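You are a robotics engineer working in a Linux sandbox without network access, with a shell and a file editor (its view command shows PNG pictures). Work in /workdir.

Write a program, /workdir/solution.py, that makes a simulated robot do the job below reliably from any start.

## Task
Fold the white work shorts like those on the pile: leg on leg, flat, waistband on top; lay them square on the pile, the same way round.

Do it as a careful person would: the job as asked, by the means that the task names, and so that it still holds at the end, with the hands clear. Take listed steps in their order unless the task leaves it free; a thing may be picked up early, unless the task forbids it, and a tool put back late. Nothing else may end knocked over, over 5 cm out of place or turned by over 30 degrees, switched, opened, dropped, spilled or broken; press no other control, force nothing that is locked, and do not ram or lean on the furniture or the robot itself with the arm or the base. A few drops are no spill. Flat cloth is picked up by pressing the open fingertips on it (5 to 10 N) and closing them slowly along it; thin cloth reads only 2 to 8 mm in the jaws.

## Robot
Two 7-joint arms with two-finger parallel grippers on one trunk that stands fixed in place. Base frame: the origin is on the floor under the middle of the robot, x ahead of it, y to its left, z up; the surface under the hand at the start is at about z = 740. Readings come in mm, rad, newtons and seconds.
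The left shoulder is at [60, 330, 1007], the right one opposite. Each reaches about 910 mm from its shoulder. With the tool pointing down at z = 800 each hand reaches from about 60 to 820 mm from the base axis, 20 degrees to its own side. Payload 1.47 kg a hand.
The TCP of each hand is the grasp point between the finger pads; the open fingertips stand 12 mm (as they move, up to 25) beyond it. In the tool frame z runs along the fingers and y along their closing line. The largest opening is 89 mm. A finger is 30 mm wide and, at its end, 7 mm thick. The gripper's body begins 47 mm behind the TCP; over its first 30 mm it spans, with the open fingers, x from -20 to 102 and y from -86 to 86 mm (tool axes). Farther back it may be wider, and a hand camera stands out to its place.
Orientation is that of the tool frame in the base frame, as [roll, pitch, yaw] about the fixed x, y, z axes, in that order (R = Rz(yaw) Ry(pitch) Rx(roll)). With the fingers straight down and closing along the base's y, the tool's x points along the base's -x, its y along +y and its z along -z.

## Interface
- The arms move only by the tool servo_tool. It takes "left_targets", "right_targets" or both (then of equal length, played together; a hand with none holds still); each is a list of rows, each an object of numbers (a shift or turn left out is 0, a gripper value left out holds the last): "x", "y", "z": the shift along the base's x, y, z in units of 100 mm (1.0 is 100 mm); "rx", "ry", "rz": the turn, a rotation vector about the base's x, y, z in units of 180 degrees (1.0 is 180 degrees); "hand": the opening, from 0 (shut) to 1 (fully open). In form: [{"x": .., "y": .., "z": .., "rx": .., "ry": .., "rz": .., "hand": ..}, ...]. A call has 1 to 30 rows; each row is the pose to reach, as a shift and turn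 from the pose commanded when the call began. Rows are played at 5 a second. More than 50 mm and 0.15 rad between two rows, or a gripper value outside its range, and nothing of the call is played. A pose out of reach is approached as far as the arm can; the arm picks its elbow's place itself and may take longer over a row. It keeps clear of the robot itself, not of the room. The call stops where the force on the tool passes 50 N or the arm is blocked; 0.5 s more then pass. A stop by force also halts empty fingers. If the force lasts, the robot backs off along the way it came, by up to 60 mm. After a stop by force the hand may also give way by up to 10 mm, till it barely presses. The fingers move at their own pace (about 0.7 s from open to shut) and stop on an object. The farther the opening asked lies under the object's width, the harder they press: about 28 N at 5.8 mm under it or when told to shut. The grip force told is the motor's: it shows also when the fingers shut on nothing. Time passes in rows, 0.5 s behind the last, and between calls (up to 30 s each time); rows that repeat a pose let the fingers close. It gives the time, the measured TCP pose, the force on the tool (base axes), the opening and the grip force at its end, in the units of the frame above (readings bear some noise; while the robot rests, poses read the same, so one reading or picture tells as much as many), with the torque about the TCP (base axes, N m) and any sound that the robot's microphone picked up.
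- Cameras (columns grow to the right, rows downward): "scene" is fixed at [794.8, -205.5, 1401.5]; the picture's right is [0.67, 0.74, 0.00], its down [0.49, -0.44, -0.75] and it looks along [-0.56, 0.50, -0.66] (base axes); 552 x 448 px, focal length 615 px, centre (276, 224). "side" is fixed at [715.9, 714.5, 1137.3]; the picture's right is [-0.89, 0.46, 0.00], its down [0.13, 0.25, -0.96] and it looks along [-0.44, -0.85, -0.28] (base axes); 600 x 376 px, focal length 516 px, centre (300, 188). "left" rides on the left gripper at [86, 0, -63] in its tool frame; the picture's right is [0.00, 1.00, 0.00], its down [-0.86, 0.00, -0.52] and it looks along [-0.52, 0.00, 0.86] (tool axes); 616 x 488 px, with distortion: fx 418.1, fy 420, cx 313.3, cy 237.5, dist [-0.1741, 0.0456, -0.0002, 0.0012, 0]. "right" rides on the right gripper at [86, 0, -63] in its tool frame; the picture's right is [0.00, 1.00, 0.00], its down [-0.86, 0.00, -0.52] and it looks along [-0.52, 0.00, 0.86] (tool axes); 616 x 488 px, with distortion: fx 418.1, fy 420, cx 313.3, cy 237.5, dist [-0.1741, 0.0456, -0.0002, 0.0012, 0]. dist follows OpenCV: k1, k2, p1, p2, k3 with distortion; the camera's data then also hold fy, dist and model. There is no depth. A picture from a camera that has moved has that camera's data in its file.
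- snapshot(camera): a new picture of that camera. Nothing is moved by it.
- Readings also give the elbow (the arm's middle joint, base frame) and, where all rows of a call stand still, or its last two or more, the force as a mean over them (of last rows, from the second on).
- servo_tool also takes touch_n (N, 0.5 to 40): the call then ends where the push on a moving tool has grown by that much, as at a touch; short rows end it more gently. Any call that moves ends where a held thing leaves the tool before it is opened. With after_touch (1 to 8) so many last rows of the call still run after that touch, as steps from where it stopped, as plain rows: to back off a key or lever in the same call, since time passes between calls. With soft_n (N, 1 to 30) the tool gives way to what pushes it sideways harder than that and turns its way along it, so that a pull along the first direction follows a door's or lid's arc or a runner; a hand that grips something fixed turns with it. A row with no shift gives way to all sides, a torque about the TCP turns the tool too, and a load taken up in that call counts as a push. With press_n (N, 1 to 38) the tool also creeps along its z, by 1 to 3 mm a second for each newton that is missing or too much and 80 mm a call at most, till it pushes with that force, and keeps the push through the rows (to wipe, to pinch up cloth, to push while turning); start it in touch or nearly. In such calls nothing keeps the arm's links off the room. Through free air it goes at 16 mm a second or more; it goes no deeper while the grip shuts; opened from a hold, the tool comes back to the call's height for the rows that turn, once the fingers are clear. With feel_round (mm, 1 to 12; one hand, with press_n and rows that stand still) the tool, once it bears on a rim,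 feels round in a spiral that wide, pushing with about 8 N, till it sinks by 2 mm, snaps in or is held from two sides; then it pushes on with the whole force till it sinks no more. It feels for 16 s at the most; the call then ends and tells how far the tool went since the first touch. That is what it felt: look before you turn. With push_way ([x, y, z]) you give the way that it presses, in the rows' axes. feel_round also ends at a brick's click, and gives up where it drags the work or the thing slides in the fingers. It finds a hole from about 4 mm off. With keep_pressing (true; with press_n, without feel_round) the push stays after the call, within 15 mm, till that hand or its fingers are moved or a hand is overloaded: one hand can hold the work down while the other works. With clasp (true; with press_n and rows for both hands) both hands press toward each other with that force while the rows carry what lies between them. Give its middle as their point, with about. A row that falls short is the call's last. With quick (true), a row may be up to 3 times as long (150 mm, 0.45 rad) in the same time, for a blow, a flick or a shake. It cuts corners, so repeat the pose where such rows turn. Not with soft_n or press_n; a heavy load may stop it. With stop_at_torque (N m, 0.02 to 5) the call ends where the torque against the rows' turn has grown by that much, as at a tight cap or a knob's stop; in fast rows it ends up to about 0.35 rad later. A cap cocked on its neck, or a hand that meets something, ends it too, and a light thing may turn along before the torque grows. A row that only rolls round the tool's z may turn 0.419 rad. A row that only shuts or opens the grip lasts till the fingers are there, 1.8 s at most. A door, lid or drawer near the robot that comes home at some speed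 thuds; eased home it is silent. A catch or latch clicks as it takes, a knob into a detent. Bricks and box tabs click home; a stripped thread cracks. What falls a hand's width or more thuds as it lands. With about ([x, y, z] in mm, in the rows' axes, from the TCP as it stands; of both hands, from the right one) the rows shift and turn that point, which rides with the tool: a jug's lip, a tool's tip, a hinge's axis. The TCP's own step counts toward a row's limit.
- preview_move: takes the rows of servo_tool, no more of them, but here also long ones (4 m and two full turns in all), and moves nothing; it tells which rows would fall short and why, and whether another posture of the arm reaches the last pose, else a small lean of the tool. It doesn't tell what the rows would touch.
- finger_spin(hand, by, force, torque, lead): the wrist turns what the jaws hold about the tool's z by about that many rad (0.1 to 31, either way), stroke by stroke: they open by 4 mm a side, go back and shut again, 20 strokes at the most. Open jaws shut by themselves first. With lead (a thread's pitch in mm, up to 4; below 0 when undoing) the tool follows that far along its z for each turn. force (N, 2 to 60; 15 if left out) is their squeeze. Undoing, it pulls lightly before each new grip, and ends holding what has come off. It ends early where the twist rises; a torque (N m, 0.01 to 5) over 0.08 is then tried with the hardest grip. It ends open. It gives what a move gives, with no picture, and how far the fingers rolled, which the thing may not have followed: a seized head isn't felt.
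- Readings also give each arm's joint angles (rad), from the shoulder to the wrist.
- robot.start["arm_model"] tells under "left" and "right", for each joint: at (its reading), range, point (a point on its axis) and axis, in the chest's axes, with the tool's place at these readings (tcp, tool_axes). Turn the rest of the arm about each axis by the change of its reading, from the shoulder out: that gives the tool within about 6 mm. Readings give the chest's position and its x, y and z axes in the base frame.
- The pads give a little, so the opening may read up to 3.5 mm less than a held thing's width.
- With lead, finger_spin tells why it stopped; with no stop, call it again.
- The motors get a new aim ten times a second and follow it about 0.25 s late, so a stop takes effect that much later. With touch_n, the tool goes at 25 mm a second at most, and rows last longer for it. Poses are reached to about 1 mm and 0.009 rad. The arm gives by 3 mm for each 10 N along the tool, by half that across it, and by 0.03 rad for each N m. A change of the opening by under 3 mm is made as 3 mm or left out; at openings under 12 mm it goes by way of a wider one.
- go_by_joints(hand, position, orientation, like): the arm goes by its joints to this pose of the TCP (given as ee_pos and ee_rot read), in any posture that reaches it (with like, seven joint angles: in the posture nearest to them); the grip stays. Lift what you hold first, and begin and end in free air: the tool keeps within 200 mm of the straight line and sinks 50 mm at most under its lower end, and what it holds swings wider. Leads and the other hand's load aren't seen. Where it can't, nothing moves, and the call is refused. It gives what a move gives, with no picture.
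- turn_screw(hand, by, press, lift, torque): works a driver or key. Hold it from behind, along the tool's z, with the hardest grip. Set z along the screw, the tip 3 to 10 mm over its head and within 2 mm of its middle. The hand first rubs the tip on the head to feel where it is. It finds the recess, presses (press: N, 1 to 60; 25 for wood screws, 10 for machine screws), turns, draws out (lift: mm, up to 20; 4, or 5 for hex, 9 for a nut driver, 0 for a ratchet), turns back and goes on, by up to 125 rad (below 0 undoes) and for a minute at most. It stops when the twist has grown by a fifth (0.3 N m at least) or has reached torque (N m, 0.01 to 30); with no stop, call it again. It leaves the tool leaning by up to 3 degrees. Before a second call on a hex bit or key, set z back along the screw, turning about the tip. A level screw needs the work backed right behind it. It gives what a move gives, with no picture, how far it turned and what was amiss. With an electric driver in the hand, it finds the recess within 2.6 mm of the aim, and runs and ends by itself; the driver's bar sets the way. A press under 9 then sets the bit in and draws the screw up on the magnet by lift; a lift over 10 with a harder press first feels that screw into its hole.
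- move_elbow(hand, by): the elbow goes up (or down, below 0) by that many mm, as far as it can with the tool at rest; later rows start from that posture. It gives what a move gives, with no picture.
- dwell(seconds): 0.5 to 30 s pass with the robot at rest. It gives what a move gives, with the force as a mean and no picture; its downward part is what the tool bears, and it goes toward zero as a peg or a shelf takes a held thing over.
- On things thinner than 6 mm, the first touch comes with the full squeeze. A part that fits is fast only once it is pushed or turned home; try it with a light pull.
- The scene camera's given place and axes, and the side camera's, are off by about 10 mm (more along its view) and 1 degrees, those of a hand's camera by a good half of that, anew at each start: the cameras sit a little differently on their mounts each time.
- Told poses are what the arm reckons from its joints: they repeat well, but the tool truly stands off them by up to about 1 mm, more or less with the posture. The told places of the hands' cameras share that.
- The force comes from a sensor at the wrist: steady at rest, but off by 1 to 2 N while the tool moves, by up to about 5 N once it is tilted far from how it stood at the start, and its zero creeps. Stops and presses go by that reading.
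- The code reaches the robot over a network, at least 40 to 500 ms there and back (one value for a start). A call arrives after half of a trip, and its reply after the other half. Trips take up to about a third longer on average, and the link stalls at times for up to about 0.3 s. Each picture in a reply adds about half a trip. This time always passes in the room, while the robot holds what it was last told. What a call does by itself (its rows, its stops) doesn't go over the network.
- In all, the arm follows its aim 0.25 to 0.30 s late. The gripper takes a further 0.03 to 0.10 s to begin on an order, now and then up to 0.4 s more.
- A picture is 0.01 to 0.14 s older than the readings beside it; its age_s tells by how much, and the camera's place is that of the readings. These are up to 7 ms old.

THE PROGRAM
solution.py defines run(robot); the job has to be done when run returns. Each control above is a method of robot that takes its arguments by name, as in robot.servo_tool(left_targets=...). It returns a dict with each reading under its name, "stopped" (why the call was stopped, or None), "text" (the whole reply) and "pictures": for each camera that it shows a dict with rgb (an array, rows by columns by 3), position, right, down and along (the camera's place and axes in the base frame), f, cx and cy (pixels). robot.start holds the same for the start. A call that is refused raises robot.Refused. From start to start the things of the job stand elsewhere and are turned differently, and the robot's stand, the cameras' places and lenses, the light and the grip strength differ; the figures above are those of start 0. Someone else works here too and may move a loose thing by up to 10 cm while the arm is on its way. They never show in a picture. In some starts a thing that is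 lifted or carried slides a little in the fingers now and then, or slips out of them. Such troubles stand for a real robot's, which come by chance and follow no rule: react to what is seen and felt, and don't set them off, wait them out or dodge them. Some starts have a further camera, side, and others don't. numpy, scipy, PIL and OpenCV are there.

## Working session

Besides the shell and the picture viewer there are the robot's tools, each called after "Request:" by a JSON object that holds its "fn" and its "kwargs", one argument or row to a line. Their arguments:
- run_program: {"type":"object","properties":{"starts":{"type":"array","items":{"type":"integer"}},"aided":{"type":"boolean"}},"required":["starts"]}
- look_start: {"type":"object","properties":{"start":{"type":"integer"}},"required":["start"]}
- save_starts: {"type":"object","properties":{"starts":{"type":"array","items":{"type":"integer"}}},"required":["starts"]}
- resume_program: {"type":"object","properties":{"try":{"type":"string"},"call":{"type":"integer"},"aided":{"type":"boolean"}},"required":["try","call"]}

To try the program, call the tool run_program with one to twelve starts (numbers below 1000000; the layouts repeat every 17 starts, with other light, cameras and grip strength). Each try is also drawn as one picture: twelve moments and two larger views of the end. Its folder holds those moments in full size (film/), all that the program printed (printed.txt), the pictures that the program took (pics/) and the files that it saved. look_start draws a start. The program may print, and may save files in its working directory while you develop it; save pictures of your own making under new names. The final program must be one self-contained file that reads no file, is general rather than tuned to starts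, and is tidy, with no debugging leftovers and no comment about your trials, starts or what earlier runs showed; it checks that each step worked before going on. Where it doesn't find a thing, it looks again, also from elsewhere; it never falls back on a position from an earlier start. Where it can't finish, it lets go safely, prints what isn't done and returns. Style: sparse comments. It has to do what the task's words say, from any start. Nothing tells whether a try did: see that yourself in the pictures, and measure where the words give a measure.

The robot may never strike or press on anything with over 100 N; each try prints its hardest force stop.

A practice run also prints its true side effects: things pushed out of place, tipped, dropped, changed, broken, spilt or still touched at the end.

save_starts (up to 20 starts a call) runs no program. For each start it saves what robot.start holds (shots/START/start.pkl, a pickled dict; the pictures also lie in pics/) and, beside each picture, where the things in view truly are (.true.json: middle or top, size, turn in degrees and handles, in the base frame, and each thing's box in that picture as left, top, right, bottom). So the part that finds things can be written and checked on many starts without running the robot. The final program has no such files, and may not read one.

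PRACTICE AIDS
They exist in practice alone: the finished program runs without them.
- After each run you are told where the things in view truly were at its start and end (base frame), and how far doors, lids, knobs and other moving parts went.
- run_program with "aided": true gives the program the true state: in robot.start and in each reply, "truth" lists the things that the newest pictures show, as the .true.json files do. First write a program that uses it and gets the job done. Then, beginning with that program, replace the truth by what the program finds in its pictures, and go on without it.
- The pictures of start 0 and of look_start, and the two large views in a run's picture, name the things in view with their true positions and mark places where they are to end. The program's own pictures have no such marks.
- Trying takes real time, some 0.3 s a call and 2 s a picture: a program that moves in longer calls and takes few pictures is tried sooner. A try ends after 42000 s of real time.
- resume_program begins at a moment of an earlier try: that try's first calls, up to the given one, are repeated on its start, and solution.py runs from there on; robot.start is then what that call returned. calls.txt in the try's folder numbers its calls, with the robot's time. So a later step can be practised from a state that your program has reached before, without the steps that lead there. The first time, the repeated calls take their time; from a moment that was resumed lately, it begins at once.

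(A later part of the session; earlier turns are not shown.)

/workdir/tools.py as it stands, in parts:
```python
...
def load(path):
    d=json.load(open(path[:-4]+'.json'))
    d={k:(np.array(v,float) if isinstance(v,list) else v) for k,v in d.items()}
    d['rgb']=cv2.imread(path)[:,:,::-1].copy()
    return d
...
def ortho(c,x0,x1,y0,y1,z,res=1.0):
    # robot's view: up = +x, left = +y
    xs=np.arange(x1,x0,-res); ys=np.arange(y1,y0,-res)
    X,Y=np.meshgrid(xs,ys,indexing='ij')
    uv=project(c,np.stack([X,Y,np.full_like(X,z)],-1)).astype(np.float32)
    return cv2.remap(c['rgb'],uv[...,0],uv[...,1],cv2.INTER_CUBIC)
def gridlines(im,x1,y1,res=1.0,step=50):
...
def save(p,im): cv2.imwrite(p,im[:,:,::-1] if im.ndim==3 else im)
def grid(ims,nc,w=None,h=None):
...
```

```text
snap  ('left', 'right') {'own_corners': [[376.0, 273.0, 743.0], [317.0, -201.0, 742.0], [672.0, -251.0, 764.0], [795.0, 76.0, 755.0]], 'neck': [734.0, -96.0, 741.0], 'lies_open': 0.79, 'top_z': 780.0}

start 4: the program ran to its end; ended at 64 s after 34 calls; force stops 0; side effects: none; picture: runs/005_start4/film.png
truly, at the start (base frame, mm): white work shorts middle [495.0, 57.0, 773.0], its own corners (two of the hem, then the upper outer ends) [[448.0, 65.0, 741.0], [458.0, -52.0, 741.0], [568.0, -62.0, 745.0], [587.0, 88.0, 743.0]], the middle of its top edge [520.0, -19.0, 741.0], 19% lying open; folded white work shorts middle [447.0, 506.0, 764.0], turned -74.0 degrees; folded white work shorts middle [438.0, 514.0, 748.0], turned -76.0 degrees
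truly, at the end (base frame, mm): white work shorts middle [491.0, -52.0, 745.0], its own corners (two of the hem, then the upper outer ends) [[244.0, 203.0, 756.0], [306.0, -280.0, 742.0], [726.0, -230.0, 760.0], [718.0, 125.0, 749.0]], the middle of its top edge [712.0, -53.0, 741.0], 87% lying open; guide rod middle [430.0, -520.0, 772.0], turned -90.0 degrees; press roller middle [370.0, -520.0, 772.0], turned -90.0 degrees; roller rest middle [395.0, -520.0, 758.0], turned -90.0 degrees; roll spindle middle [490.0, -527.0, 772.0], turned -90.0 degrees; ribbed paste roller middle [300.0, -520.0, 772.0], turned -90.0 degrees
.5] F[0.2, -2.4, -0.3] w2.8 g27.9 q[-0.1, 0.0, -0.0, 2.4, 0.7, 0.9, -1.8] 
   r [593.4, -5.2, 768.2, 0.36, 0.0, 0.01] F[-1.4, 2.1, 7.1] w7.2 g19.0 q[0.3, 0.8, 0.3, 1.5, -0.3, 0.9, 0.4]
up t 47.5 real 1282 
   l [430.0, 102.0, 1299.1, -1.22, 0.5, 0.0] F[-0.9, -1.0, -0.2] w2.8 g27.6 q[-0.1, -0.4, 0.6, 1.5, -0.0, 1.5, -0.7] 
   r [430.2, -201.4, 1295.0, -0.0, 0.5, -0.0] F[-0.1, 1.1, -1.4] w6.8 g18.2 q[0.1, -0.5, 0.2, 1.7, -0.1, 1.4, 0.3]
stretch t 49.1 real 1336 
   l [397.4, 116.6, 1299.8, -1.24, 0.5, -0.02] F[-0.7, -16.3, -0.3] w2.8 g27.8 q[-0.1, -0.5, 0.5, 1.6, 0.0, 1.5, -0.8] 
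   r [398.8, -214.9, 1299.4, 0.01, 0.5, 0.02] F[-0.1, 16.6, -1.9] w7.6 g20.8 q[0.1, -0.6, 0.2, 1.8, -0.0, 1.5, 0.3]
snap  ('scene',) {'own_corners': [[425.0, 147.0, 812.0], [439.0, -239.0, 853.0], [422.0, -217.0, 1296.0], [416.0, 118.0, 1279.0]], 'neck': [422.0, -83.0, 1283.0], 'lies_open': 0.14, 'top_z': 1303.0}
layflat t 54.3 real 1528 
   l [705.0, 122.6, 793.9, -1.22, 0.0, 0.0] F[0.0, -13.6, 0.4] w2.8 g27.2 q[0.1, 1.0, 0.4, 1.2, -0.4, 1.1, -0.7] 
   r [704.6, -220.0, 793.7, 0.0, 0.0, 0.0] F[-0.2, 12.9, 0.9] w3.2 g28.0 q[0.1, 0.8, 0.1, 1.3, -0.1, 1.0, 0.2]
snap  ('scene',) {'own_corners': [[244.0, 202.0, 756.0], [306.0, -280.0, 742.0], [723.0, -221.0, 779.0], [711.0, 123.0, 759.0]], 'neck': [712.0, -53.0, 741.0], 'lies_open': 0.86, 'top_z': 785.0}
grip t 57.9 real 1636 
   l [704.5, 118.0, 793.8, -1.22, 0.01, -0.0] F[0.0, -0.3, -0.4] w35.6 g0.1 q[0.1, 1.0, 0.4, 1.2, -0.4, 1.1, -0.7] 
   r [704.0, -215.0, 793.3, 0.01, 0.0, 0.01] F[-0.1, 0.1, 0.1] w36.0 g0.1 q[0.1, 0.8, 0.1, 1.3, -0.1, 1.0, 0.2]
 t 60.1 real 1645 
   l [467.7, -20.0, 1257.8, -0.29, 0.5, -0.15] F[-1.0, -0.5, 0.1] w88.8 g0.2 q[0.2, -0.1, 0.5, 1.4, -0.2, 1.3, 0.5] 
   r [350.8, -481.7, 1146.9, -0.02, 0.55, -0.03] F[-0.6, 0.1, 0.4] w88.8 g0.1 q[-0.2, -0.9, -0.3, 2.4, -0.0, 1.1, -0.4]
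snap  ('left',) {'own_corners': [[244.0, 203.0, 756.0], [306.0, -280.0, 742.0], [726.0, -230.0, 760.0], [718.0, 125.0, 749.0]], 'neck': [712.0, -53.0, 741.0], 'lies_open': 0.87, 'top_z': 770.0}
 t 62.7 real 1654 
   l [504.6, 151.5, 1062.0, -0.01, 0.54, -0.0] F[-0.9, 0.4, 0.9] w88.8 g0.1 q[0.1, -0.4, 0.3, 2.3, -0.2, 0.7, 0.5] 
   r [505.1, -250.3, 1062.9, -0.0, 0.53, -0.01] F[-0.1, 0.4, 0.0] w88.8 g0.2 q[-0.1, -0.5, 0.3, 2.4, 0.0, 0.7, 0.2]
snap  ('left', 'right') {'own_corners': [[244.0, 203.0, 756.0], [306.0, -280.0, 742.0], [726.0, -230.0, 760.0], [718.0, 125.0, 749.0]], 'neck': [712.0, -53.0, 741.0], 'lies_open': 0.87, 'top_z': 770.0}

start 5: the program ran to its end; ended at 64 s after 34 calls; force stops 0; side effects: none; picture: runs/005_start5/film.png
truly, at the start (base frame, mm): white work shorts middle [510.0, 4.0, 773.0], its own corners (two of the hem, then the upper outer ends) [[464.0, 20.0, 741.0], [453.0, -97.0, 741.0], [559.0, -126.0, 745.0], [606.0, 17.0, 743.0]], the middle of its top edge [520.0, -75.0, 741.0], 19% lying open; folded white work shorts middle [464.0, 398.0, 764.0], turned -92.0 degrees; folded white work shorts middle [456.0, 399.0, 748.0], turned -94.0 degrees
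truly, at the end (base frame, mm): white work shorts middle [563.0, -142.0, 745.0], its own corners (two of the hem, then the upper outer ends) [[310.0, 91.0, 743.0], [333.0, -394.0, 754.0], [790.0, -300.0, 773.0], [783.0, 41.0, 746.0]], the middle of its top edge [795.0, -148.0, 741.0], 90% lying open; guide rod middle [480.0, -570.0, 772.0], turned -90.0 degrees; press roller middle [420.0, -570.0, 772.0], turned -90.0 degrees; roller rest middle [445.0, -570.0, 758.0], turned -90.0 degrees; roll spindle middle [540.0, -577.0, 772.0], turned -90.0 degrees; ribbed paste roller middle [350.0, -570.0, 772.0], turned -90.0 degrees
0.49] F[0.0, -0.7, -0.6] w2.8 g27.8 q[-0.1, 0.0, 0.2, 2.4, 0.7, 0.8, -1.7] 
   r [501.5, -87.4, 774.8, 1.44, 0.01, 0.01] F[-0.1, 0.5, 7.5] w11.9 g27.8 q[0.3, 0.4, 0.2, 2.1, -0.1, 0.6, -0.8]
up t 47.7 real 1317 
   l [430.8, 30.8, 1299.7, -1.22, 0.5, 0.0] F[-0.5, -0.9, -0.8] w2.8 g28.3 q[-0.2, -0.2, 0.9, 1.3, -0.2, 1.5, -0.5] 
   r [428.4, -270.5, 1295.7, 1.58, 0.49, -0.01] F[0.5, 1.2, -1.7] w11.5 g27.1 q[0.2, -0.5, 0.0, 1.7, -0.1, 1.4, -1.4]
stretch t 49.2 real 1365 
   l [395.9, 46.3, 1301.5, -1.24, 0.5, -0.03] F[-0.2, -17.4, -0.2] w2.8 g28.0 q[-0.2, -0.4, 0.7, 1.5, -0.0, 1.5, -0.7] 
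   r [399.5, -283.7, 1299.9, 1.59, 0.5, 0.01] F[0.0, 18.2, -2.5] w11.5 g27.5 q[0.2, -0.6, -0.0, 1.8, -0.1, 1.5, -1.4]
snap  ('scene',) {'own_corners': [[417.0, 58.0, 817.0], [397.0, -342.0, 834.0], [396.0, -307.0, 1312.0], [416.0, 45.0, 1282.0]], 'neck': [431.0, -154.0, 1281.0], 'lies_open': 0.12, 'top_z': 1312.0}
layflat t 54.1 real 1545 
   l [756.0, 57.2, 791.9, -1.21, 0.22, -0.08] F[-0.6, -8.9, 0.9] w2.8 g28.1 q[0.1, 1.1, 0.5, 1.0, -0.5, 0.9, -0.6] 
   r [755.7, -294.9, 793.7, 1.57, 0.04, 0.0] F[0.0, 9.3, 0.1] w4.5 g28.1 q[0.1, 1.0, -0.1, 1.1, 0.1, 1.0, -1.6]
snap  ('scene',) {'own_corners': [[310.0, 91.0, 743.0], [333.0, -393.0, 754.0], [756.0, -310.0, 797.0], [771.0, 49.0, 768.0]], 'neck': [777.0, -150.0, 755.0], 'lies_open': 0.87, 'top_z': 797.0}
grip t 57.3 real 1647 
   l [755.2, 54.3, 791.7, -1.22, 0.22, -0.08] F[-0.4, 0.4, -0.2] w35.7 g0.1 q[0.1, 1.1, 0.5, 1.0, -0.5, 0.9, -0.6] 
   r [755.4, -291.8, 792.8, 1.57, 0.04, 0.0] F[-0.1, 0.3, 0.0] w35.3 g0.0 q[0.1, 1.0, -0.1, 1.1, 0.1, 1.0, -1.6]
 t 60.3 real 1674 
   l [518.9, -95.5, 1259.4, -0.29, 0.5, -0.15] F[-0.7, 0.6, -0.3] w88.5 g0.1 q[0.5, 0.4, 0.5, 0.9, -0.5, 1.4, 0.6] 
   r [351.1, -474.6, 1147.6, -0.0, 0.53, -0.0] F[0.2, 0.2, 0.1] w88.5 g0.0 q[-0.2, -0.9, -0.3, 2.4, -0.0, 1.2, -0.4]
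snap  ('left',) {'own_corners': [[310.0, 91.0, 743.0], [333.0, -394.0, 754.0], [790.0, -300.0, 773.0], [783.0, 41.0, 746.0]], 'neck': [795.0, -148.0, 741.0], 'lies_open': 0.9, 'top_z': 778.0}
 t 62.9 real 1683 
   l [553.8, 77.9, 1062.4, -0.0, 0.54, 0.0] F[-0.5, 0.6, -0.1] w88.5 g0.0 q[0.2, -0.1, 0.3, 2.0, -0.4, 0.7, 0.8] 
   r [554.1, -319.1, 1062.0, -0.01, 0.55, -0.0] F[0.3, 0.2, 0.1] w88.5 g0.1 q[-0.1, -0.3, 0.1, 2.3, 0.0, 0.6, 0.0]
snap  ('left', 'right') {'own_corners': [[310.0, 91.0, 743.0], [333.0, -394.0, 754.0], [790.0, -300.0, 773.0], [783.0, 41.0, 746.0]], 'neck': [795.0, -148.0, 741.0], 'lies_open': 0.9, 'top_z': 778.0}

start 6: the program ran to its end; ended at 68 s after 34 calls; force stops 0; side effects: none; picture: runs/005_start6/film.png
truly, at the start (base frame, mm): white work shorts middle [424.0, 67.0, 773.0], its own corners (two of the hem, then the upper outer ends) [[377.0, 78.0, 741.0], [378.0, -39.0, 741.0], [487.0, -57.0, 745.0], [518.0, 91.0, 743.0]], the middle of its top edge [443.0, -11.0, 741.0], 19% lying open; folded white work shorts middle [435.0, 399.0, 764.0], turned -72.0 degrees; folded white work shorts middle [424.0, 408.0, 748.0], turned -74.0 degrees
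truly, at the end (base frame, mm): white work shorts middle [441.0, -36.0, 745.0], its own corners (two of the hem, then the upper outer ends) [[199.0, 220.0, 756.0], [213.0, -286.0, 742.0], [680.0, -215.0, 758.0], [672.0, 141.0, 750.0]], the middle of its top edge [667.0, -36.0, 742.0], 91% lying open; folded white work shorts middle [435.0, 399.0, 764.0], turned -72.0 degrees; folded white work shorts middle [424.0, 408.0, 748.0], turned -74.0 degrees; guide rod middle [430.0, -520.0, 772.0], turned -90.0 degrees; press roller middle [370.0, -520.0, 772.0], turned -90.0 degrees; roller rest middle [395.0, -520.0, 758.0], turned -90.0 degrees; ribbed paste roller middle [300.0, -520.0, 772.0], turned -90.0 degrees; roll spindle middle [490.0, -527.0, 772.0], turned -90.0 degrees
-0.49] F[-0.3, -2.0, -1.1] w2.8 g27.8 q[-0.1, 0.0, -0.0, 2.4, 0.6, 0.9, -1.8] 
   r [494.3, -21.3, 775.6, -0.08, 0.01, 0.0] F[0.9, 1.2, 7.5] w9.2 g27.6 q[0.3, 0.5, 0.4, 2.0, -0.3, 0.7, 0.9]
up t 51.3 real 1531 
   l [431.4, 111.3, 1299.3, -1.23, 0.5, 0.0] F[0.1, -1.9, -1.5] w2.8 g27.8 q[-0.1, -0.4, 0.6, 1.5, -0.0, 1.5, -0.8] 
   r [427.8, -190.9, 1294.9, 0.0, 0.49, -0.0] F[0.7, 2.2, -1.8] w8.5 g27.7 q[0.1, -0.5, 0.2, 1.7, -0.1, 1.5, 0.3]
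stretch t 53.0 real 1587 
   l [395.7, 123.3, 1301.7, -1.24, 0.51, -0.03] F[0.3, -22.5, -1.2] w2.8 g27.8 q[-0.1, -0.5, 0.5, 1.6, 0.1, 1.5, -0.8] 
   r [398.2, -200.9, 1299.6, 0.02, 0.5, 0.03] F[0.3, 22.5, -2.1] w9.2 g27.4 q[0.1, -0.6, 0.2, 1.7, -0.0, 1.5, 0.3]
snap  ('scene',) {'own_corners': [[403.0, 138.0, 814.0], [439.0, -239.0, 866.0], [421.0, -204.0, 1296.0], [415.0, 121.0, 1283.0]], 'neck': [429.0, -76.0, 1288.0], 'lies_open': 0.12, 'top_z': 1306.0}
layflat t 58.5 real 1741 
   l [656.0, 137.1, 792.5, -1.23, 0.0, 0.01] F[-1.0, -12.2, 0.3] w2.8 g27.7 q[0.0, 0.8, 0.4, 1.5, -0.4, 0.9, -0.7] 
   r [656.4, -214.9, 793.3, 0.0, 0.0, -0.01] F[0.2, 12.4, -0.7] w2.8 g27.9 q[0.1, 0.7, 0.1, 1.6, -0.1, 0.9, 0.3]
snap  ('scene',) {'own_corners': [[199.0, 220.0, 756.0], [213.0, -286.0, 742.0], [679.0, -215.0, 770.0], [664.0, 140.0, 760.0]], 'neck': [666.0, -36.0, 742.0], 'lies_open': 0.91, 'top_z': 777.0}
grip t 61.9 real 1805 
   l [655.2, 132.5, 792.4, -1.24, 0.0, 0.01] F[-0.4, -0.3, -0.3] w35.6 g0.1 q[0.0, 0.8, 0.4, 1.5, -0.4, 0.9, -0.7] 
   r [655.9, -209.2, 794.0, 0.01, 0.0, -0.0] F[0.3, 0.4, -0.2] w36.1 g0.0 q[0.1, 0.7, 0.1, 1.6, -0.1, 0.9, 0.3]
 t 64.2 real 1810 
   l [417.7, -11.6, 1259.9, -0.28, 0.5, -0.16] F[0.0, -0.3, 0.2] w88.3 g0.0 q[0.1, -0.3, 0.6, 1.6, -0.1, 1.3, 0.5] 
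   r [350.3, -481.4, 1146.1, -0.02, 0.54, -0.02] F[0.4, 0.3, -0.7] w88.8 g0.1 q[-0.2, -0.9, -0.3, 2.4, -0.0, 1.1, -0.4]
snap  ('left',) {'own_corners': [[199.0, 220.0, 756.0], [213.0, -286.0, 742.0], [680.0, -215.0, 758.0], [672.0, 141.0, 750.0]], 'neck': [667.0, -36.0, 742.0], 'lies_open': 0.91, 'top_z': 769.0}
 t 67.0 real 1818 
   l [454.7, 161.2, 1061.0, 0.0, 0.54, 0.0] F[0.0, -0.5, -0.2] w88.3 g0.0 q[0.0, -0.6, 0.4, 2.4, 0.0, 0.7, 0.4] 
   r [454.7, -238.3, 1062.7, -0.0, 0.54, 0.0] F[0.5, 0.2, -0.3] w88.8 g0.0 q[-0.1, -0.7, 0.3, 2.5, 0.1, 0.7, 0.2]
snap  ('left', 'right') {'own_corners': [[199.0, 220.0, 756.0], [213.0, -286.0, 742.0], [680.0, -215.0, 758.0], [672.0, 141.0, 750.0]], 'neck': [667.0, -36.0, 742.0], 'lies_open': 0.91, 'top_z': 769.0}

start 7: the program ran to its end; ended at 58 s after 34 calls; force stops 0; side effects: shorts on the floor; picture: runs/005_start7/film.png
truly, at the start (base frame, mm): white work shorts middle [511.0, 100.0, 773.0], its own corners (two of the hem, then the upper outer ends) [[470.0, 126.0, 741.0], [432.0, 15.0, 741.0], [528.0, -38.0, 745.0], [607.0, 91.0, 743.0]], the middle of its top edge [502.0, 20.0, 741.0], 19% lying open; folded white work shorts middle [596.0, 423.0, 764.0], turned -75.0 degrees; folded white work shorts middle [588.0, 430.0, 748.0], turned -77.0 degrees
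truly, at the end (base frame, mm): white work shorts middle [206.0, -223.0, 26.0], its own corners (two of the hem, then the upper outer ends) [[273.0, -293.0, 1.0], [120.0, -377.0, 5.0], [184.0, -150.0, 52.0], [221.0, -25.0, 54.0]], the middle of its top edge [223.0, -60.0, 72.0], 31% lying open; folded white work shorts middle [596.0, 423.0, 764.0], turned -75.0 degrees; guide rod middle [480.0, -470.0, 772.0], turned -90.0 degrees; press roller middle [420.0, -470.0, 772.0], turned -90.0 degrees; folded white work shorts middle [588.0, 430.0, 748.0], turned -77.0 degrees; roller rest middle [445.0, -470.0, 758.0], turned -90.0 degrees; roll spindle middle [540.0, -477.0, 772.0], turned -90.0 degrees; ribbed paste roller middle [350.0, -470.0, 772.0], turned -90.0 degrees
, -0.62, 0.0, 0.0] F[-0.9, -0.8, 6.5] w3.6 g28.0 q[0.5, 0.8, 0.2, 1.5, -0.2, 0.9, 1.4]
up t 48.0 real 1329 
   l [428.6, 136.7, 1301.1, 0.03, 0.5, -0.01] F[0.2, -8.1, -0.5] w2.8 g27.8 q[-0.0, -0.4, 0.4, 1.6, -0.0, 1.5, 0.4] 
   r [427.2, -156.2, 1294.1, -1.55, 0.5, 0.02] F[0.0, 8.3, -2.3] w3.6 g28.3 q[0.4, -0.4, 0.1, 1.7, -0.2, 1.5, 2.1]
stretch t 49.7 real 1388 
   l [396.8, 152.4, 1301.2, 0.01, 0.5, -0.03] F[0.9, -30.2, 0.4] w4.4 g27.7 q[0.0, -0.5, 0.4, 1.7, 0.0, 1.5, 0.4] 
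   r [397.2, -171.3, 1300.9, -1.54, 0.5, 0.03] F[-1.4, 30.2, -2.6] w3.6 g28.1 q[0.4, -0.5, 0.1, 1.7, -0.2, 1.5, 2.0]
snap  ('scene',) {'own_corners': [[346.0, -72.0, 904.0], [405.0, -234.0, 904.0], [452.0, -49.0, 1168.0], [410.0, 151.0, 1262.0]], 'neck': [455.0, 67.0, 1087.0], 'lies_open': 0.21, 'top_z': 1289.0}
layflat t 51.9 real 1461 
   l [291.7, 184.4, 1234.2, 0.04, 0.26, 0.04] F[-0.3, 0.3, 0.5] w0.0 g20.7 q[0.1, -0.7, 0.3, 1.9, 0.1, 1.7, 0.4] 
   r [291.8, -200.6, 1236.1, -1.59, 0.26, -0.04] F[0.4, 0.1, -3.0] w2.8 g28.1 q[0.4, -0.7, 0.1, 1.9, -0.1, 1.7, 2.1]
   ! stopped in row 6 (left hand): the held thing left the tool; the commanded pose is now the measured one
snap  ('scene',) {'own_corners': [[339.0, -106.0, 793.0], [373.0, -165.0, 844.0], [300.0, -100.0, 1060.0], [376.0, -62.0, 967.0]], 'neck': [378.0, -57.0, 890.0], 'lies_open': 0.15, 'top_z': 1221.0}
grip t 53.4 real 1508 
   l [291.6, 184.3, 1234.3, 0.04, 0.26, 0.04] F[-0.4, 0.0, 0.1] w36.0 g0.1 q[0.1, -0.7, 0.3, 1.9, 0.1, 1.7, 0.4] 
   r [291.7, -200.8, 1236.4, -1.59, 0.26, -0.05] F[-0.3, -0.4, 0.0] w36.0 g0.0 q[0.4, -0.7, 0.1, 1.9, -0.1, 1.7, 2.1]
 t 55.5 real 1568 
   l [490.6, 3.0, 1261.9, -0.3, 0.51, -0.16] F[0.1, 0.3, -0.3] w88.8 g0.1 q[0.1, -0.1, 0.6, 1.5, -0.2, 1.3, 0.4] 
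   r [350.4, -462.5, 1149.3, 0.0, 0.54, 0.01] F[-0.2, -0.2, -0.3] w88.4 g0.1 q[0.8, -1.4, -0.5, 2.3, -0.8, 1.5, 0.3]
snap  ('left',) {'own_corners': [[273.0, -293.0, 1.0], [120.0, -377.0, 5.0], [184.0, -150.0, 52.0], [221.0, -25.0, 54.0]], 'neck': [223.0, -60.0, 72.0], 'lies_open': 0.31, 'top_z': 85.0}
 t 57.4 real 1616 
   l [529.2, 191.0, 1061.7, 0.01, 0.55, -0.0] F[-0.4, 0.2, 0.4] w88.8 g0.1 q[-0.1, -0.4, 0.4, 2.3, -0.1, 0.6, 0.4] 
   r [528.0, -209.6, 1061.6, -0.01, 0.54, -0.01] F[-0.4, -0.3, -0.3] w88.4 g0.0 q[1.3, -0.5, -0.8, 2.3, -0.8, 0.9, 0.9]
snap  ('left', 'right') {'own_corners': [[273.0, -293.0, 1.0], [120.0, -377.0, 5.0], [184.0, -150.0, 52.0], [221.0, -25.0, 54.0]], 'neck': [223.0, -60.0, 72.0], 'lies_open': 0.31, 'top_z': 85.0}

start 9: the program ran to its end; ended at 64 s after 34 calls; force stops 0; side effects: none; picture: runs/005_start9/film.png
truly, at the start (base frame, mm): white work shorts middle [404.0, 52.0, 773.0], its own corners (two of the hem, then the upper outer ends) [[364.0, 80.0, 741.0], [322.0, -30.0, 741.0], [416.0, -87.0, 745.0], [500.0, 39.0, 743.0]], the middle of its top edge [393.0, -27.0, 741.0], 19% lying open; folded white work shorts middle [468.0, 496.0, 764.0], turned -69.0 degrees
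truly, at the end (base frame, mm): white work shorts middle [456.0, -208.0, 761.0], its own corners (two of the hem, then the upper outer ends) [[314.0, -223.0, 748.0], [269.0, -239.0, 754.0], [519.0, -241.0, 743.0], [467.0, -251.0, 742.0]], the middle of its top edge [355.0, -162.0, 747.0], 30% lying open; guide rod middle [430.0, -520.0, 772.0], turned -90.0 degrees; press roller middle [370.0, -520.0, 772.0], turned -90.0 degrees; roller rest middle [395.0, -520.0, 758.0], turned -90.0 degrees; ribbed paste roller middle [300.0, -520.0, 772.0], turned -90.0 degrees; roll spindle middle [490.0, -527.0, 772.0], turned -90.0 degrees
3, -0.0, 0.0] F[-2.4, 1.2, 6.6] w2.3 g27.5 q[0.4, 0.7, 0.4, 1.7, -0.3, 0.8, -0.3]
up t 47.2 real 1334 
   l [426.5, 92.8, 1302.5, 0.02, 0.5, -0.03] F[2.3, -15.7, -0.4] w3.2 g27.4 q[0.1, -0.3, 0.4, 1.5, -0.1, 1.5, 0.6] 
   r [426.2, -192.1, 1294.5, 0.03, 0.5, 0.02] F[-1.7, 15.7, -2.6] w3.2 g28.1 q[0.1, -0.5, 0.2, 1.7, -0.0, 1.4, 0.3]
stretch t 49.2 real 1402 
   l [403.7, 135.0, 1298.2, 0.04, 0.5, 0.03] F[0.2, 0.1, -0.2] w0.0 g22.7 q[0.1, -0.4, 0.4, 1.6, -0.1, 1.5, 0.5] 
   r [403.2, -234.3, 1300.9, -0.02, 0.5, -0.02] F[-0.2, -0.6, -2.6] w2.1 g28.3 q[0.1, -0.6, 0.2, 1.7, -0.1, 1.5, 0.3]
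   ! stopped in row 5 (left hand): the held thing left the tool; the commanded pose is now the measured one
snap  ('scene',) {'own_corners': [[389.0, -194.0, 855.0], [326.0, -232.0, 883.0], [481.0, -190.0, 1062.0], [480.0, -222.0, 1012.0]], 'neck': [428.0, -167.0, 890.0], 'lies_open': 0.14, 'top_z': 1289.0}
layflat t 55.2 real 1576 
   l [655.2, 126.3, 790.6, 0.03, -0.0, 0.0] F[0.2, 0.1, 0.1] w0.0 g22.6 q[0.2, 0.8, 0.2, 1.5, -0.2, 0.9, 0.5] 
   r [655.0, -223.2, 790.6, 0.0, 0.01, -0.0] F[-0.8, -0.2, 0.3] w2.1 g28.1 q[0.1, 0.7, 0.1, 1.6, -0.1, 0.8, 0.2]
snap  ('scene',) {'own_corners': [[317.0, -223.0, 750.0], [271.0, -237.0, 754.0], [519.0, -242.0, 743.0], [467.0, -251.0, 742.0]], 'neck': [355.0, -162.0, 747.0], 'lies_open': 0.3, 'top_z': 804.0}
grip t 57.6 real 1623 
   l [655.0, 126.2, 789.5, 0.03, -0.0, 0.0] F[0.3, -0.1, 0.1] w36.1 g0.1 q[0.2, 0.8, 0.2, 1.5, -0.2, 0.9, 0.5] 
   r [654.8, -223.3, 789.9, 0.0, -0.0, 0.0] F[0.2, -0.1, 0.0] w36.1 g0.1 q[0.1, 0.7, 0.1, 1.6, -0.1, 0.8, 0.2]
 t 60.5 real 1632 
   l [418.8, -35.6, 1261.4, -0.3, 0.52, -0.16] F[-0.1, 0.0, -0.1] w88.3 g0.1 q[0.3, -0.2, 0.5, 1.5, -0.2, 1.3, 0.6] 
   r [351.7, -462.3, 1150.3, 0.0, 0.54, 0.0] F[-0.1, -0.3, -0.3] w88.3 g0.1 q[-0.2, -0.9, -0.3, 2.4, -0.0, 1.2, -0.4]
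snap  ('left',) {'own_corners': [[314.0, -223.0, 748.0], [269.0, -239.0, 754.0], [519.0, -241.0, 743.0], [467.0, -251.0, 742.0]], 'neck': [355.0, -162.0, 747.0], 'lies_open': 0.3, 'top_z': 804.0}
 t 63.1 real 1640 
   l [451.5, 147.9, 1064.5, -0.01, 0.54, -0.0] F[0.2, 0.4, -0.4] w88.3 g0.1 q[0.2, -0.5, 0.3, 2.4, -0.1, 0.7, 0.6] 
   r [453.7, -249.1, 1061.1, -0.0, 0.54, -0.0] F[0.0, -0.1, -0.1] w88.3 g0.0 q[-0.1, -0.7, 0.3, 2.6, 0.1, 0.7, 0.1]
snap  ('left', 'right') {'own_corners': [[314.0, -223.0, 748.0], [269.0, -239.0, 754.0], [519.0, -241.0, 743.0], [467.0, -251.0, 742.0]], 'neck': [355.0, -162.0, 747.0], 'lies_open': 0.3, 'top_z': 804.0}

start 10: the program ran to its end; ended at 56 s after 34 calls; force stops 0; side effects: none; picture: runs/005_start10/film.png
truly, at the start (base frame, mm): white work shorts middle [539.0, 162.0, 773.0], its own corners (two of the hem, then the upper outer ends) [[491.0, 152.0, 741.0], [544.0, 47.0, 741.0], [650.0, 79.0, 745.0], [612.0, 225.0, 743.0]], the middle of its top edge [590.0, 101.0, 741.0], 19% lying open; folded white work shorts middle [517.0, 493.0, 764.0], turned -111.0 degrees; folded white work shorts middle [523.0, 508.0, 748.0], turned -114.0 degrees; ribbed paste roller middle [350.0, -420.0, 772.0], turned -90.0 degrees; press roller middle [420.0, -420.0, 772.0], turned -90.0 degrees; guide rod middle [480.0, -420.0, 772.0], turned -90.0 degrees
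truly, at the end (base frame, mm): white work shorts middle [540.0, 23.0, 746.0], its own corners (two of the hem, then the upper outer ends) [[285.0, 257.0, 756.0], [316.0, -186.0, 745.0], [781.0, -152.0, 747.0], [753.0, 208.0, 749.0]], the middle of its top edge [762.0, 32.0, 742.0], 85% lying open; guide rod middle [480.0, -420.0, 772.0], turned -90.0 degrees; press roller middle [420.0, -420.0, 772.0], turned -90.0 degrees; folded white work shorts middle [517.0, 493.0, 764.0], turned -111.0 degrees; roller rest middle [445.0, -420.0, 758.0], turned -90.0 degrees; roll spindle middle [540.0, -427.0, 772.0], turned -90.0 degrees; folded white work shorts middle [523.0, 508.0, 748.0], turned -114.0 degrees; ribbed paste roller middle [350.0, -420.0, 772.0], turned -90.0 degrees
0.5] F[-0.5, -0.5, -0.6] w2.8 g27.7 q[-0.1, 0.1, -0.2, 2.3, 0.6, 1.0, -0.7] 
   r [553.4, 113.6, 768.0, -0.53, 0.01, 0.01] F[0.9, 0.3, 5.4] w4.8 g27.5 q[0.6, 0.9, 0.2, 1.3, -0.2, 0.9, 1.3]
up t 42.4 real 1195 
   l [430.3, 180.4, 1299.9, 0.03, 0.5, -0.0] F[-0.6, -0.6, -1.1] w2.8 g28.0 q[-0.1, -0.5, 0.4, 1.7, 0.0, 1.5, 0.3] 
   r [428.3, -119.5, 1294.8, -1.57, 0.49, 0.0] F[-0.2, 0.4, -1.1] w4.8 g27.8 q[0.5, -0.3, 0.1, 1.6, -0.3, 1.5, 2.2]
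stretch t 44.1 real 1248 
   l [399.0, 202.2, 1299.8, 0.03, 0.5, -0.01] F[-0.3, -6.8, -1.1] w2.8 g28.2 q[-0.1, -0.6, 0.3, 1.7, 0.1, 1.5, 0.3] 
   r [399.3, -140.5, 1300.0, -1.57, 0.5, 0.0] F[-0.2, 6.6, -1.2] w4.8 g27.4 q[0.5, -0.4, 0.1, 1.7, -0.3, 1.5, 2.2]
snap  ('scene',) {'own_corners': [[378.0, 235.0, 816.0], [393.0, -167.0, 827.0], [412.0, -161.0, 1280.0], [414.0, 201.0, 1268.0]], 'neck': [457.0, 20.0, 1230.0], 'lies_open': 0.14, 'top_z': 1294.0}
layflat t 48.7 real 1405 
   l [755.2, 204.0, 792.4, 0.03, 0.08, -0.02] F[-0.4, -6.5, -0.4] w2.8 g27.8 q[0.0, 1.0, 0.3, 1.1, -0.3, 1.0, 0.3] 
   r [754.8, -140.4, 793.0, -1.57, 0.11, 0.04] F[-0.4, 6.6, -0.2] w4.8 g28.1 q[0.3, 1.0, -0.1, 1.0, 0.1, 1.0, 1.8]
snap  ('scene',) {'own_corners': [[285.0, 257.0, 756.0], [316.0, -186.0, 745.0], [759.0, -160.0, 768.0], [753.0, 205.0, 752.0]], 'neck': [762.0, 31.0, 743.0], 'lies_open': 0.84, 'top_z': 785.0}
grip t 50.9 real 1468 
   l [754.4, 201.9, 791.7, 0.03, 0.08, -0.02] F[-0.6, -0.3, -0.6] w35.6 g0.0 q[0.0, 1.0, 0.3, 1.1, -0.3, 1.0, 0.3] 
   r [754.0, -138.2, 792.4, -1.57, 0.12, 0.05] F[0.0, 0.1, 0.2] w35.6 g0.2 q[0.3, 1.0, -0.1, 1.1, 0.1, 1.0, 1.8]
 t 52.9 real 1473 
   l [517.8, 52.9, 1258.0, -0.29, 0.52, -0.13] F[1.3, 0.4, -2.0] w88.8 g0.1 q[0.1, -0.1, 0.5, 1.5, -0.1, 1.2, 0.3] 
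   r [351.8, -470.8, 1146.1, 0.0, 0.57, 0.01] F[0.3, 0.2, -0.3] w88.8 g0.0 q[0.2, -1.1, -0.5, 2.4, -0.3, 1.2, -0.1]
snap  ('left',) {'own_corners': [[285.0, 257.0, 756.0], [316.0, -186.0, 745.0], [781.0, -152.0, 747.0], [753.0, 208.0, 749.0]], 'neck': [762.0, 32.0, 742.0], 'lies_open': 0.85, 'top_z': 771.0}
 t 55.3 real 1481 
   l [553.2, 228.6, 1064.9, -0.01, 0.55, -0.01] F[-0.4, 0.1, -0.5] w88.8 g0.0 q[-0.0, -0.3, 0.3, 2.3, -0.1, 0.6, 0.3] 
   r [553.8, -169.8, 1064.2, -0.01, 0.53, -0.0] F[-0.1, 0.1, 0.2] w88.8 g0.0 q[0.3, -0.2, 0.1, 2.2, -0.3, 0.7, 0.6]
snap  ('left', 'right') {'own_corners': [[285.0, 257.0, 756.0], [316.0, -186.0, 745.0], [781.0, -152.0, 747.0], [753.0, 208.0, 749.0]], 'neck': [762.0, 32.0, 742.0], 'lies_open': 0.85, 'top_z': 771.0}

start 12: the program ran to its end; ended at 66 s after 34 calls; force stops 0; side effects: none; picture: runs/005_start12/film.png
truly, at the start (base frame, mm): white work shorts middle [488.0, 178.0, 773.0], its own corners (two of the hem, then the upper outer ends) [[443.0, 197.0, 741.0], [427.0, 81.0, 741.0], [532.0, 47.0, 745.0], [585.0, 188.0, 743.0]], the middle of its top edge [495.0, 99.0, 741.0], 19% lying open; folded white work shorts middle [482.0, 509.0, 764.0], turned -87.0 degrees; folded white work shorts middle [474.0, 508.0, 748.0], turned -90.0 degrees; press roller middle [370.0, -420.0, 772.0], turned -90.0 degrees; guide rod middle [430.0, -420.0, 772.0], turned -90.0 degrees
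truly, at the end (base frame, mm): white work shorts middle [534.0, -145.0, 764.0], its own corners (two of the hem, then the upper outer ends) [[440.0, -35.0, 786.0], [372.0, -190.0, 742.0], [470.0, -172.0, 741.0], [625.0, -156.0, 741.0]], the middle of its top edge [465.0, -148.0, 741.0], 25% lying open; guide rod middle [430.0, -420.0, 772.0], turned -90.0 degrees; press roller middle [370.0, -420.0, 772.0], turned -90.0 degrees; roller rest middle [395.0, -420.0, 758.0], turned -90.0 degrees; roll spindle middle [490.0, -427.0, 772.0], turned -90.0 degrees; folded white work shorts middle [482.0, 509.0, 764.0], turned -87.0 degrees; folded white work shorts middle [474.0, 508.0, 748.0], turned -90.0 degrees; ribbed paste roller middle [300.0, -420.0, 772.0], turned -90.0 degrees
 1.07, -0.0, 0.0] F[-0.8, 1.3, 6.8] w9.2 g27.9 q[0.5, 0.8, 0.4, 1.5, -0.4, 0.9, -0.1]
up t 50.8 real 1377 
   l [427.5, 172.2, 1301.4, 1.27, 0.51, -0.02] F[1.1, -13.8, -0.3] w2.7 g27.7 q[-0.0, -0.5, 0.3, 1.7, 0.0, 1.4, 1.6] 
   r [427.2, -113.6, 1294.2, 0.02, 0.49, 0.01] F[-0.7, 14.0, -2.8] w9.5 g27.7 q[0.3, -0.3, 0.3, 1.6, -0.1, 1.5, 0.5]
stretch t 52.9 real 1447 
   l [402.5, 216.0, 1299.1, 1.3, 0.49, 0.02] F[-0.3, -0.1, 0.1] w0.0 g21.0 q[-0.0, -0.6, 0.3, 1.7, 0.0, 1.5, 1.5] 
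   r [402.6, -152.8, 1301.1, -0.02, 0.5, -0.02] F[-0.2, -0.2, -2.5] w3.2 g10.6 q[0.2, -0.5, 0.3, 1.7, -0.1, 1.5, 0.5]
   ! stopped in row 5 (left hand): the held thing left the tool; the commanded pose is now the measured one
snap  ('scene',) {'own_corners': [[334.0, -17.0, 999.0], [351.0, -155.0, 875.0], [444.0, -153.0, 964.0], [539.0, -171.0, 1059.0]], 'neck': [462.0, -132.0, 945.0], 'lies_open': 0.13, 'top_z': 1301.0}
layflat t 58.0 real 1610 
   l [705.2, 205.7, 790.3, 1.29, -0.0, 0.0] F[0.4, 0.0, 1.0] w0.0 g21.1 q[0.0, 0.9, 0.2, 1.3, -0.2, 1.0, 1.6] 
   r [705.8, -143.6, 792.0, 0.0, 0.0, -0.0] F[-0.9, 0.3, 0.9] w3.2 g9.9 q[0.2, 0.9, 0.1, 1.2, -0.1, 1.0, 0.3]
snap  ('scene',) {'own_corners': [[436.0, -33.0, 793.0], [372.0, -190.0, 742.0], [470.0, -172.0, 741.0], [625.0, -156.0, 741.0]], 'neck': [465.0, -148.0, 741.0], 'lies_open': 0.24, 'top_z': 823.0}
grip t 59.8 real 1666 
   l [704.5, 205.9, 789.5, 1.29, -0.0, 0.0] F[0.1, -0.1, -0.1] w36.0 g0.1 q[0.0, 0.9, 0.2, 1.3, -0.2, 1.0, 1.6] 
   r [704.5, -144.1, 789.9, 0.0, 0.0, -0.0] F[0.1, -0.1, -0.2] w35.2 g0.0 q[0.2, 0.9, 0.1, 1.2, -0.1, 1.0, 0.3]
 t 62.1 real 1698 
   l [463.4, 41.5, 1265.5, -0.31, 0.53, -0.16] F[-1.2, -0.6, 1.0] w88.7 g0.1 q[0.1, -0.3, 0.5, 1.6, -0.0, 1.2, 0.3] 
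   r [349.6, -463.3, 1150.3, 0.0, 0.54, 0.0] F[-0.5, 0.1, 0.1] w88.7 g0.2 q[-0.1, -1.0, -0.3, 2.4, -0.1, 1.2, -0.3]
snap  ('left',) {'own_corners': [[440.0, -35.0, 786.0], [372.0, -190.0, 742.0], [470.0, -172.0, 741.0], [625.0, -156.0, 741.0]], 'neck': [465.0, -148.0, 741.0], 'lies_open': 0.25, 'top_z': 813.0}
 t 64.7 real 1705 
   l [506.6, 231.2, 1060.9, 0.0, 0.53, -0.01] F[0.1, 0.1, -0.2] w88.7 g0.0 q[-0.1, -0.5, 0.3, 2.4, 0.0, 0.7, 0.2] 
   r [504.8, -170.0, 1062.6, 0.0, 0.54, 0.0] F[0.1, 0.2, -0.1] w88.7 g0.1 q[-0.1, -0.4, 0.4, 2.3, -0.0, 0.7, 0.4]
snap  ('left', 'right') {'own_corners': [[440.0, -35.0, 786.0], [372.0, -190.0, 742.0], [470.0, -172.0, 741.0], [625.0, -156.0, 741.0]], 'neck': [465.0, -148.0, 741.0], 'lies_open': 0.25, 'top_z': 813.0}

start 13: the program ran to its end; ended at 72 s after 34 calls; force stops 0; side effects: none; picture: runs/005_start13/film.png
truly, at the start (base frame, mm): white work shorts middle [589.0, -6.0, 773.0], its own corners (two of the hem, then the upper outer ends) [[540.0, -3.0, 741.0], [562.0, -118.0, 741.0], [672.0, -117.0, 745.0], [677.0, 34.0, 743.0]], the middle of its top edge [621.0, -79.0, 741.0], 19% lying open; folded white work shorts middle [614.0, 336.0, 764.0], turned -95.0 degrees; folded white work shorts middle [606.0, 342.0, 748.0], turned -98.0 degrees
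truly, at the end (base frame, mm): white work shorts middle [559.0, -285.0, 761.0], its own corners (two of the hem, then the upper outer ends) [[606.0, -382.0, 747.0], [464.0, -306.0, 741.0], [342.0, -260.0, 744.0], [664.0, -227.0, 761.0]], the middle of its top edge [482.0, -196.0, 767.0], 30% lying open; guide rod middle [580.0, -570.0, 772.0], turned -90.0 degrees; press roller middle [520.0, -570.0, 772.0], turned -90.0 degrees; roller rest middle [545.0, -570.0, 758.0], turned -90.0 degrees; folded white work shorts middle [614.0, 336.0, 764.0], turned -95.0 degrees; ribbed paste roller middle [450.0, -570.0, 772.0], turned -90.0 degrees; folded white work shorts middle [606.0, 342.0, 748.0], turned -98.0 degrees; roll spindle middle [640.0, -577.0, 772.0], turned -90.0 degrees
2, 0.01, 0.01] F[0.9, 1.8, 7.2] w4.8 g18.5 q[0.3, 0.5, 0.5, 2.1, -0.4, 0.6, 1.6]
up t 56.3 real 1607 
   l [424.1, 17.5, 1301.6, 1.27, 0.5, -0.04] F[0.9, -26.3, -1.3] w2.9 g27.9 q[0.4, -0.1, 0.4, 1.3, -0.3, 1.5, 2.1] 
   r [425.3, -253.9, 1294.9, -1.54, 0.48, 0.04] F[-0.2, 26.6, -1.2] w2.3 g28.1 q[-0.1, -0.5, 0.2, 1.7, 0.1, 1.4, 1.7]
stretch t 58.0 real 1651 
   l [408.5, 67.5, 1299.8, 1.3, 0.51, 0.03] F[-0.2, 0.1, 0.1] w0.0 g22.9 q[0.4, -0.3, 0.4, 1.5, -0.3, 1.6, 2.0] 
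   r [404.9, -307.7, 1300.1, -1.6, 0.5, -0.03] F[0.3, -0.7, -2.1] w2.0 g27.9 q[-0.1, -0.6, 0.1, 1.8, 0.0, 1.5, 1.6]
   ! stopped in row 5 (left hand): the held thing left the tool; the commanded pose is now the measured one
snap  ('scene',) {'own_corners': [[391.0, -357.0, 1046.0], [433.0, -404.0, 742.0], [353.0, -278.0, 804.0], [484.0, -262.0, 1087.0]], 'neck': [408.0, -222.0, 930.0], 'lies_open': 0.13, 'top_z': 1291.0}
layflat t 62.8 real 1753 
   l [805.9, 56.6, 792.3, 1.29, 0.45, -0.17] F[0.5, 0.3, 1.5] w0.0 g22.5 q[0.3, 1.1, 0.1, 1.1, -0.2, 0.5, 1.7] 
   r [805.8, -293.6, 792.1, -1.57, 0.24, 0.02] F[-0.9, -0.5, 0.7] w2.0 g28.2 q[-0.0, 1.0, 0.1, 1.1, -0.1, 0.8, 1.7]
snap  ('scene',) {'own_corners': [[607.0, -382.0, 747.0], [464.0, -306.0, 741.0], [343.0, -261.0, 745.0], [665.0, -228.0, 761.0]], 'neck': [484.0, -197.0, 767.0], 'lies_open': 0.29, 'top_z': 808.0}
grip t 64.7 real 1791 
   l [804.7, 56.1, 789.8, 1.28, 0.45, -0.17] F[0.0, 0.0, 0.3] w36.0 g0.1 q[0.3, 1.1, 0.1, 1.1, -0.2, 0.5, 1.7] 
   r [805.0, -294.2, 790.1, -1.57, 0.24, 0.02] F[0.3, -0.2, 0.1] w36.0 g0.1 q[-0.0, 1.0, 0.1, 1.1, -0.1, 0.8, 1.7]
 t 68.0 real 1820 
   l [565.1, -106.4, 1262.4, -0.3, 0.52, -0.16] F[-0.1, -0.1, 0.7] w88.8 g0.0 q[0.9, 0.6, -0.2, 0.4, -0.1, 1.6, 0.4] 
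   r [349.7, -462.8, 1149.7, 0.0, 0.55, -0.0] F[0.4, 0.3, 0.2] w88.4 g0.0 q[-0.3, -0.9, -0.2, 2.4, 0.1, 1.1, -0.4]
snap  ('left',) {'own_corners': [[606.0, -382.0, 747.0], [464.0, -306.0, 741.0], [342.0, -260.0, 744.0], [664.0, -227.0, 761.0]], 'neck': [482.0, -196.0, 767.0], 'lies_open': 0.3, 'top_z': 808.0}
 t 71.2 real 1830 
   l [604.6, 79.0, 1062.1, 0.0, 0.54, 0.0] F[-0.3, 0.1, 0.3] w88.8 g0.0 q[0.9, 0.1, -0.4, 1.9, -0.3, 0.7, 0.7] 
   r [604.1, -320.6, 1063.7, -0.0, 0.54, 0.0] F[0.5, -0.5, 0.1] w88.4 g0.2 q[-0.2, -0.2, 0.2, 2.1, 0.0, 0.6, -0.0]
snap  ('left', 'right') {'own_corners': [[606.0, -382.0, 747.0], [464.0, -306.0, 741.0], [342.0, -260.0, 744.0], [664.0, -227.0, 761.0]], 'neck': [482.0, -196.0, 767.0], 'lies_open': 0.3, 'top_z': 808.0}

start 14: the program ran to its end; ended at 70 s after 34 calls; force stops 0; side effects: none; picture: runs/005_start14/film.png
truly, at the start (base frame, mm): white work shorts middle [505.0, -5.0, 773.0], its own corners (two of the hem, then the upper outer ends) [[466.0, 23.0, 741.0], [422.0, -86.0, 741.0], [516.0, -144.0, 745.0], [601.0, -19.0, 743.0]], the middle of its top edge [493.0, -84.0, 741.0], 19% lying open
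truly, at the end (base frame, mm): white work shorts middle [558.0, -297.0, 763.0], its own corners (two of the hem, then the upper outer ends) [[370.0, -315.0, 753.0], [402.0, -410.0, 742.0], [643.0, -237.0, 743.0], [623.0, -260.0, 742.0]], the middle of its top edge [533.0, -310.0, 741.0], 35% lying open; guide rod middle [480.0, -570.0, 772.0], turned -90.0 degrees; press roller middle [420.0, -570.0, 772.0], turned -90.0 degrees; roller rest middle [445.0, -570.0, 758.0], turned -90.0 degrees; roll spindle middle [540.0, -577.0, 772.0], turned -90.0 degrees; ribbed paste roller middle [350.0, -570.0, 772.0], turned -90.0 degrees
65, 0.0, 0.01] F[-1.0, 3.8, 7.0] w5.3 g20.1 q[0.3, 0.6, 0.3, 1.8, -0.3, 0.7, 0.2]
up t 54.9 real 1551 
   l [430.5, 33.5, 1301.2, 1.29, 0.5, 0.0] F[1.2, -0.2, -1.1] w0.0 g22.9 q[0.4, -0.1, 0.4, 1.3, -0.3, 1.6, 2.1] 
   r [429.8, -272.9, 1294.3, 0.0, 0.49, -0.0] F[0.2, 0.4, -3.5] w2.7 g28.0 q[0.0, -0.5, 0.1, 1.8, -0.0, 1.4, 0.1]
   ! stopped in row 14 (left hand): the held thing left the tool; the commanded pose is now the measured one
stretch t 56.4 real 1590 
   l [399.8, 55.8, 1299.3, 1.29, 0.5, 0.0] F[1.4, -0.3, -1.3] w0.0 g22.7 q[0.4, -0.3, 0.3, 1.5, -0.3, 1.5, 2.0] 
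   r [399.6, -293.9, 1299.4, 0.01, 0.49, 0.0] F[-0.4, 0.5, -4.0] w2.7 g27.8 q[0.0, -0.6, 0.1, 1.8, -0.0, 1.5, 0.1]
snap  ('scene',) {'own_corners': [[349.0, -360.0, 854.0], [403.0, -449.0, 868.0], [428.0, -257.0, 1130.0], [501.0, -294.0, 1068.0]], 'neck': [488.0, -286.0, 948.0], 'lies_open': 0.15, 'top_z': 1299.0}
layflat t 61.8 real 1706 
   l [754.8, 56.3, 791.1, 1.28, 0.22, -0.09] F[0.8, -0.6, -0.3] w0.0 g22.2 q[0.3, 1.0, 0.1, 1.1, -0.1, 0.8, 1.7] 
   r [755.2, -293.8, 790.9, 0.01, 0.04, 0.0] F[-0.5, 0.3, 0.3] w2.7 g28.2 q[0.0, 1.0, 0.0, 1.1, -0.0, 1.0, 0.1]
snap  ('scene',) {'own_corners': [[370.0, -315.0, 753.0], [402.0, -410.0, 742.0], [644.0, -237.0, 743.0], [624.0, -260.0, 742.0]], 'neck': [533.0, -310.0, 741.0], 'lies_open': 0.35, 'top_z': 815.0}
grip t 63.5 real 1739 
   l [754.6, 56.5, 790.3, 1.28, 0.22, -0.09] F[0.5, -0.2, -0.5] w36.0 g0.0 q[0.3, 1.0, 0.1, 1.1, -0.1, 0.8, 1.7] 
   r [754.7, -293.8, 790.7, 0.01, 0.04, 0.0] F[-0.4, 0.0, -0.2] w35.5 g0.1 q[0.0, 1.0, 0.0, 1.1, -0.0, 1.0, 0.1]
 t 66.5 real 1761 
   l [516.3, -107.2, 1261.9, -0.3, 0.52, -0.16] F[0.9, -0.4, -1.0] w88.7 g0.1 q[0.6, 0.4, 0.4, 0.9, -0.5, 1.4, 0.6] 
   r [350.9, -462.6, 1150.6, -0.0, 0.54, -0.0] F[-0.2, 0.3, -0.9] w88.7 g0.0 q[-0.2, -0.9, -0.2, 2.4, 0.0, 1.1, -0.4]
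snap  ('left',) {'own_corners': [[370.0, -315.0, 753.0], [402.0, -410.0, 742.0], [643.0, -237.0, 743.0], [623.0, -260.0, 742.0]], 'neck': [533.0, -310.0, 741.0], 'lies_open': 0.35, 'top_z': 815.0}
 t 69.2 real 1767 
   l [554.0, 81.3, 1062.4, -0.0, 0.54, -0.0] F[1.6, -0.1, -1.1] w88.7 g0.0 q[0.3, -0.1, 0.2, 2.0, -0.4, 0.7, 0.8] 
   r [552.9, -321.2, 1062.0, -0.0, 0.54, 0.0] F[-0.2, 0.2, -1.1] w88.7 g0.0 q[-0.1, -0.3, 0.1, 2.3, 0.1, 0.6, -0.0]
snap  ('left', 'right') {'own_corners': [[370.0, -315.0, 753.0], [402.0, -410.0, 742.0], [643.0, -237.0, 743.0], [623.0, -260.0, 742.0]], 'neck': [533.0, -310.0, 741.0], 'lies_open': 0.35, 'top_z': 815.0}
```

```bash
cd /workdir; ls runs
```

```text
002_start0
003_start0
004_start0
004_start14
004_start5
005_start0
005_start1
005_start10
005_start12
005_start13
005_start14
005_start2
005_start4
005_start5
005_start6
005_start7
005_start9
```

```bash
cd /workdir; ls runs/005_start0/pics | grep png | tr '\n' ' '; python3 -c "
from tools import *
ims=[]
for s in (0,1,2,4,5,6,7,9,10,12,13,14):
    fs=sorted(glob.glob(f'runs/005_start{s}/pics/*right.png'))
    c=load(fs[2]); o=ortho(c,200,850,c['position'][1]-400,c['position'][1]+400,745,1.45)
    cv2.putText(o,str(s),(10,30),0,1,(255,255,0),2); ims.append(o)
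save('pics/v.png',grid(ims,3))
ims=[]
for s in (0,1,2,4,5,6,10):
    fs=sorted(glob.glob(f'runs/005_start{s}/pics/*left.png'))
    c=load(fs[-2]); o=ortho(c,150,900,c['position'][1]-400,c['position'][1]+400,745,1.45)
    o=gridlines(o,900,c['position'][1]+400,1.45,100)
    cv2.putText(o,str(s),(40,60),0,1,(255,255,0),2); ims.append(o)
save('pics/v2.png',grid(ims,3))
"
```

```text
000_left.png 000_right.png 000_scene.png 000_side.png 005_left.png 006_right.png 008_left.png 018_scene.png 022_right.png 024_right.png 033_scene.png 035_scene.png 038_left.png 041_left.png 042_right.png 
```

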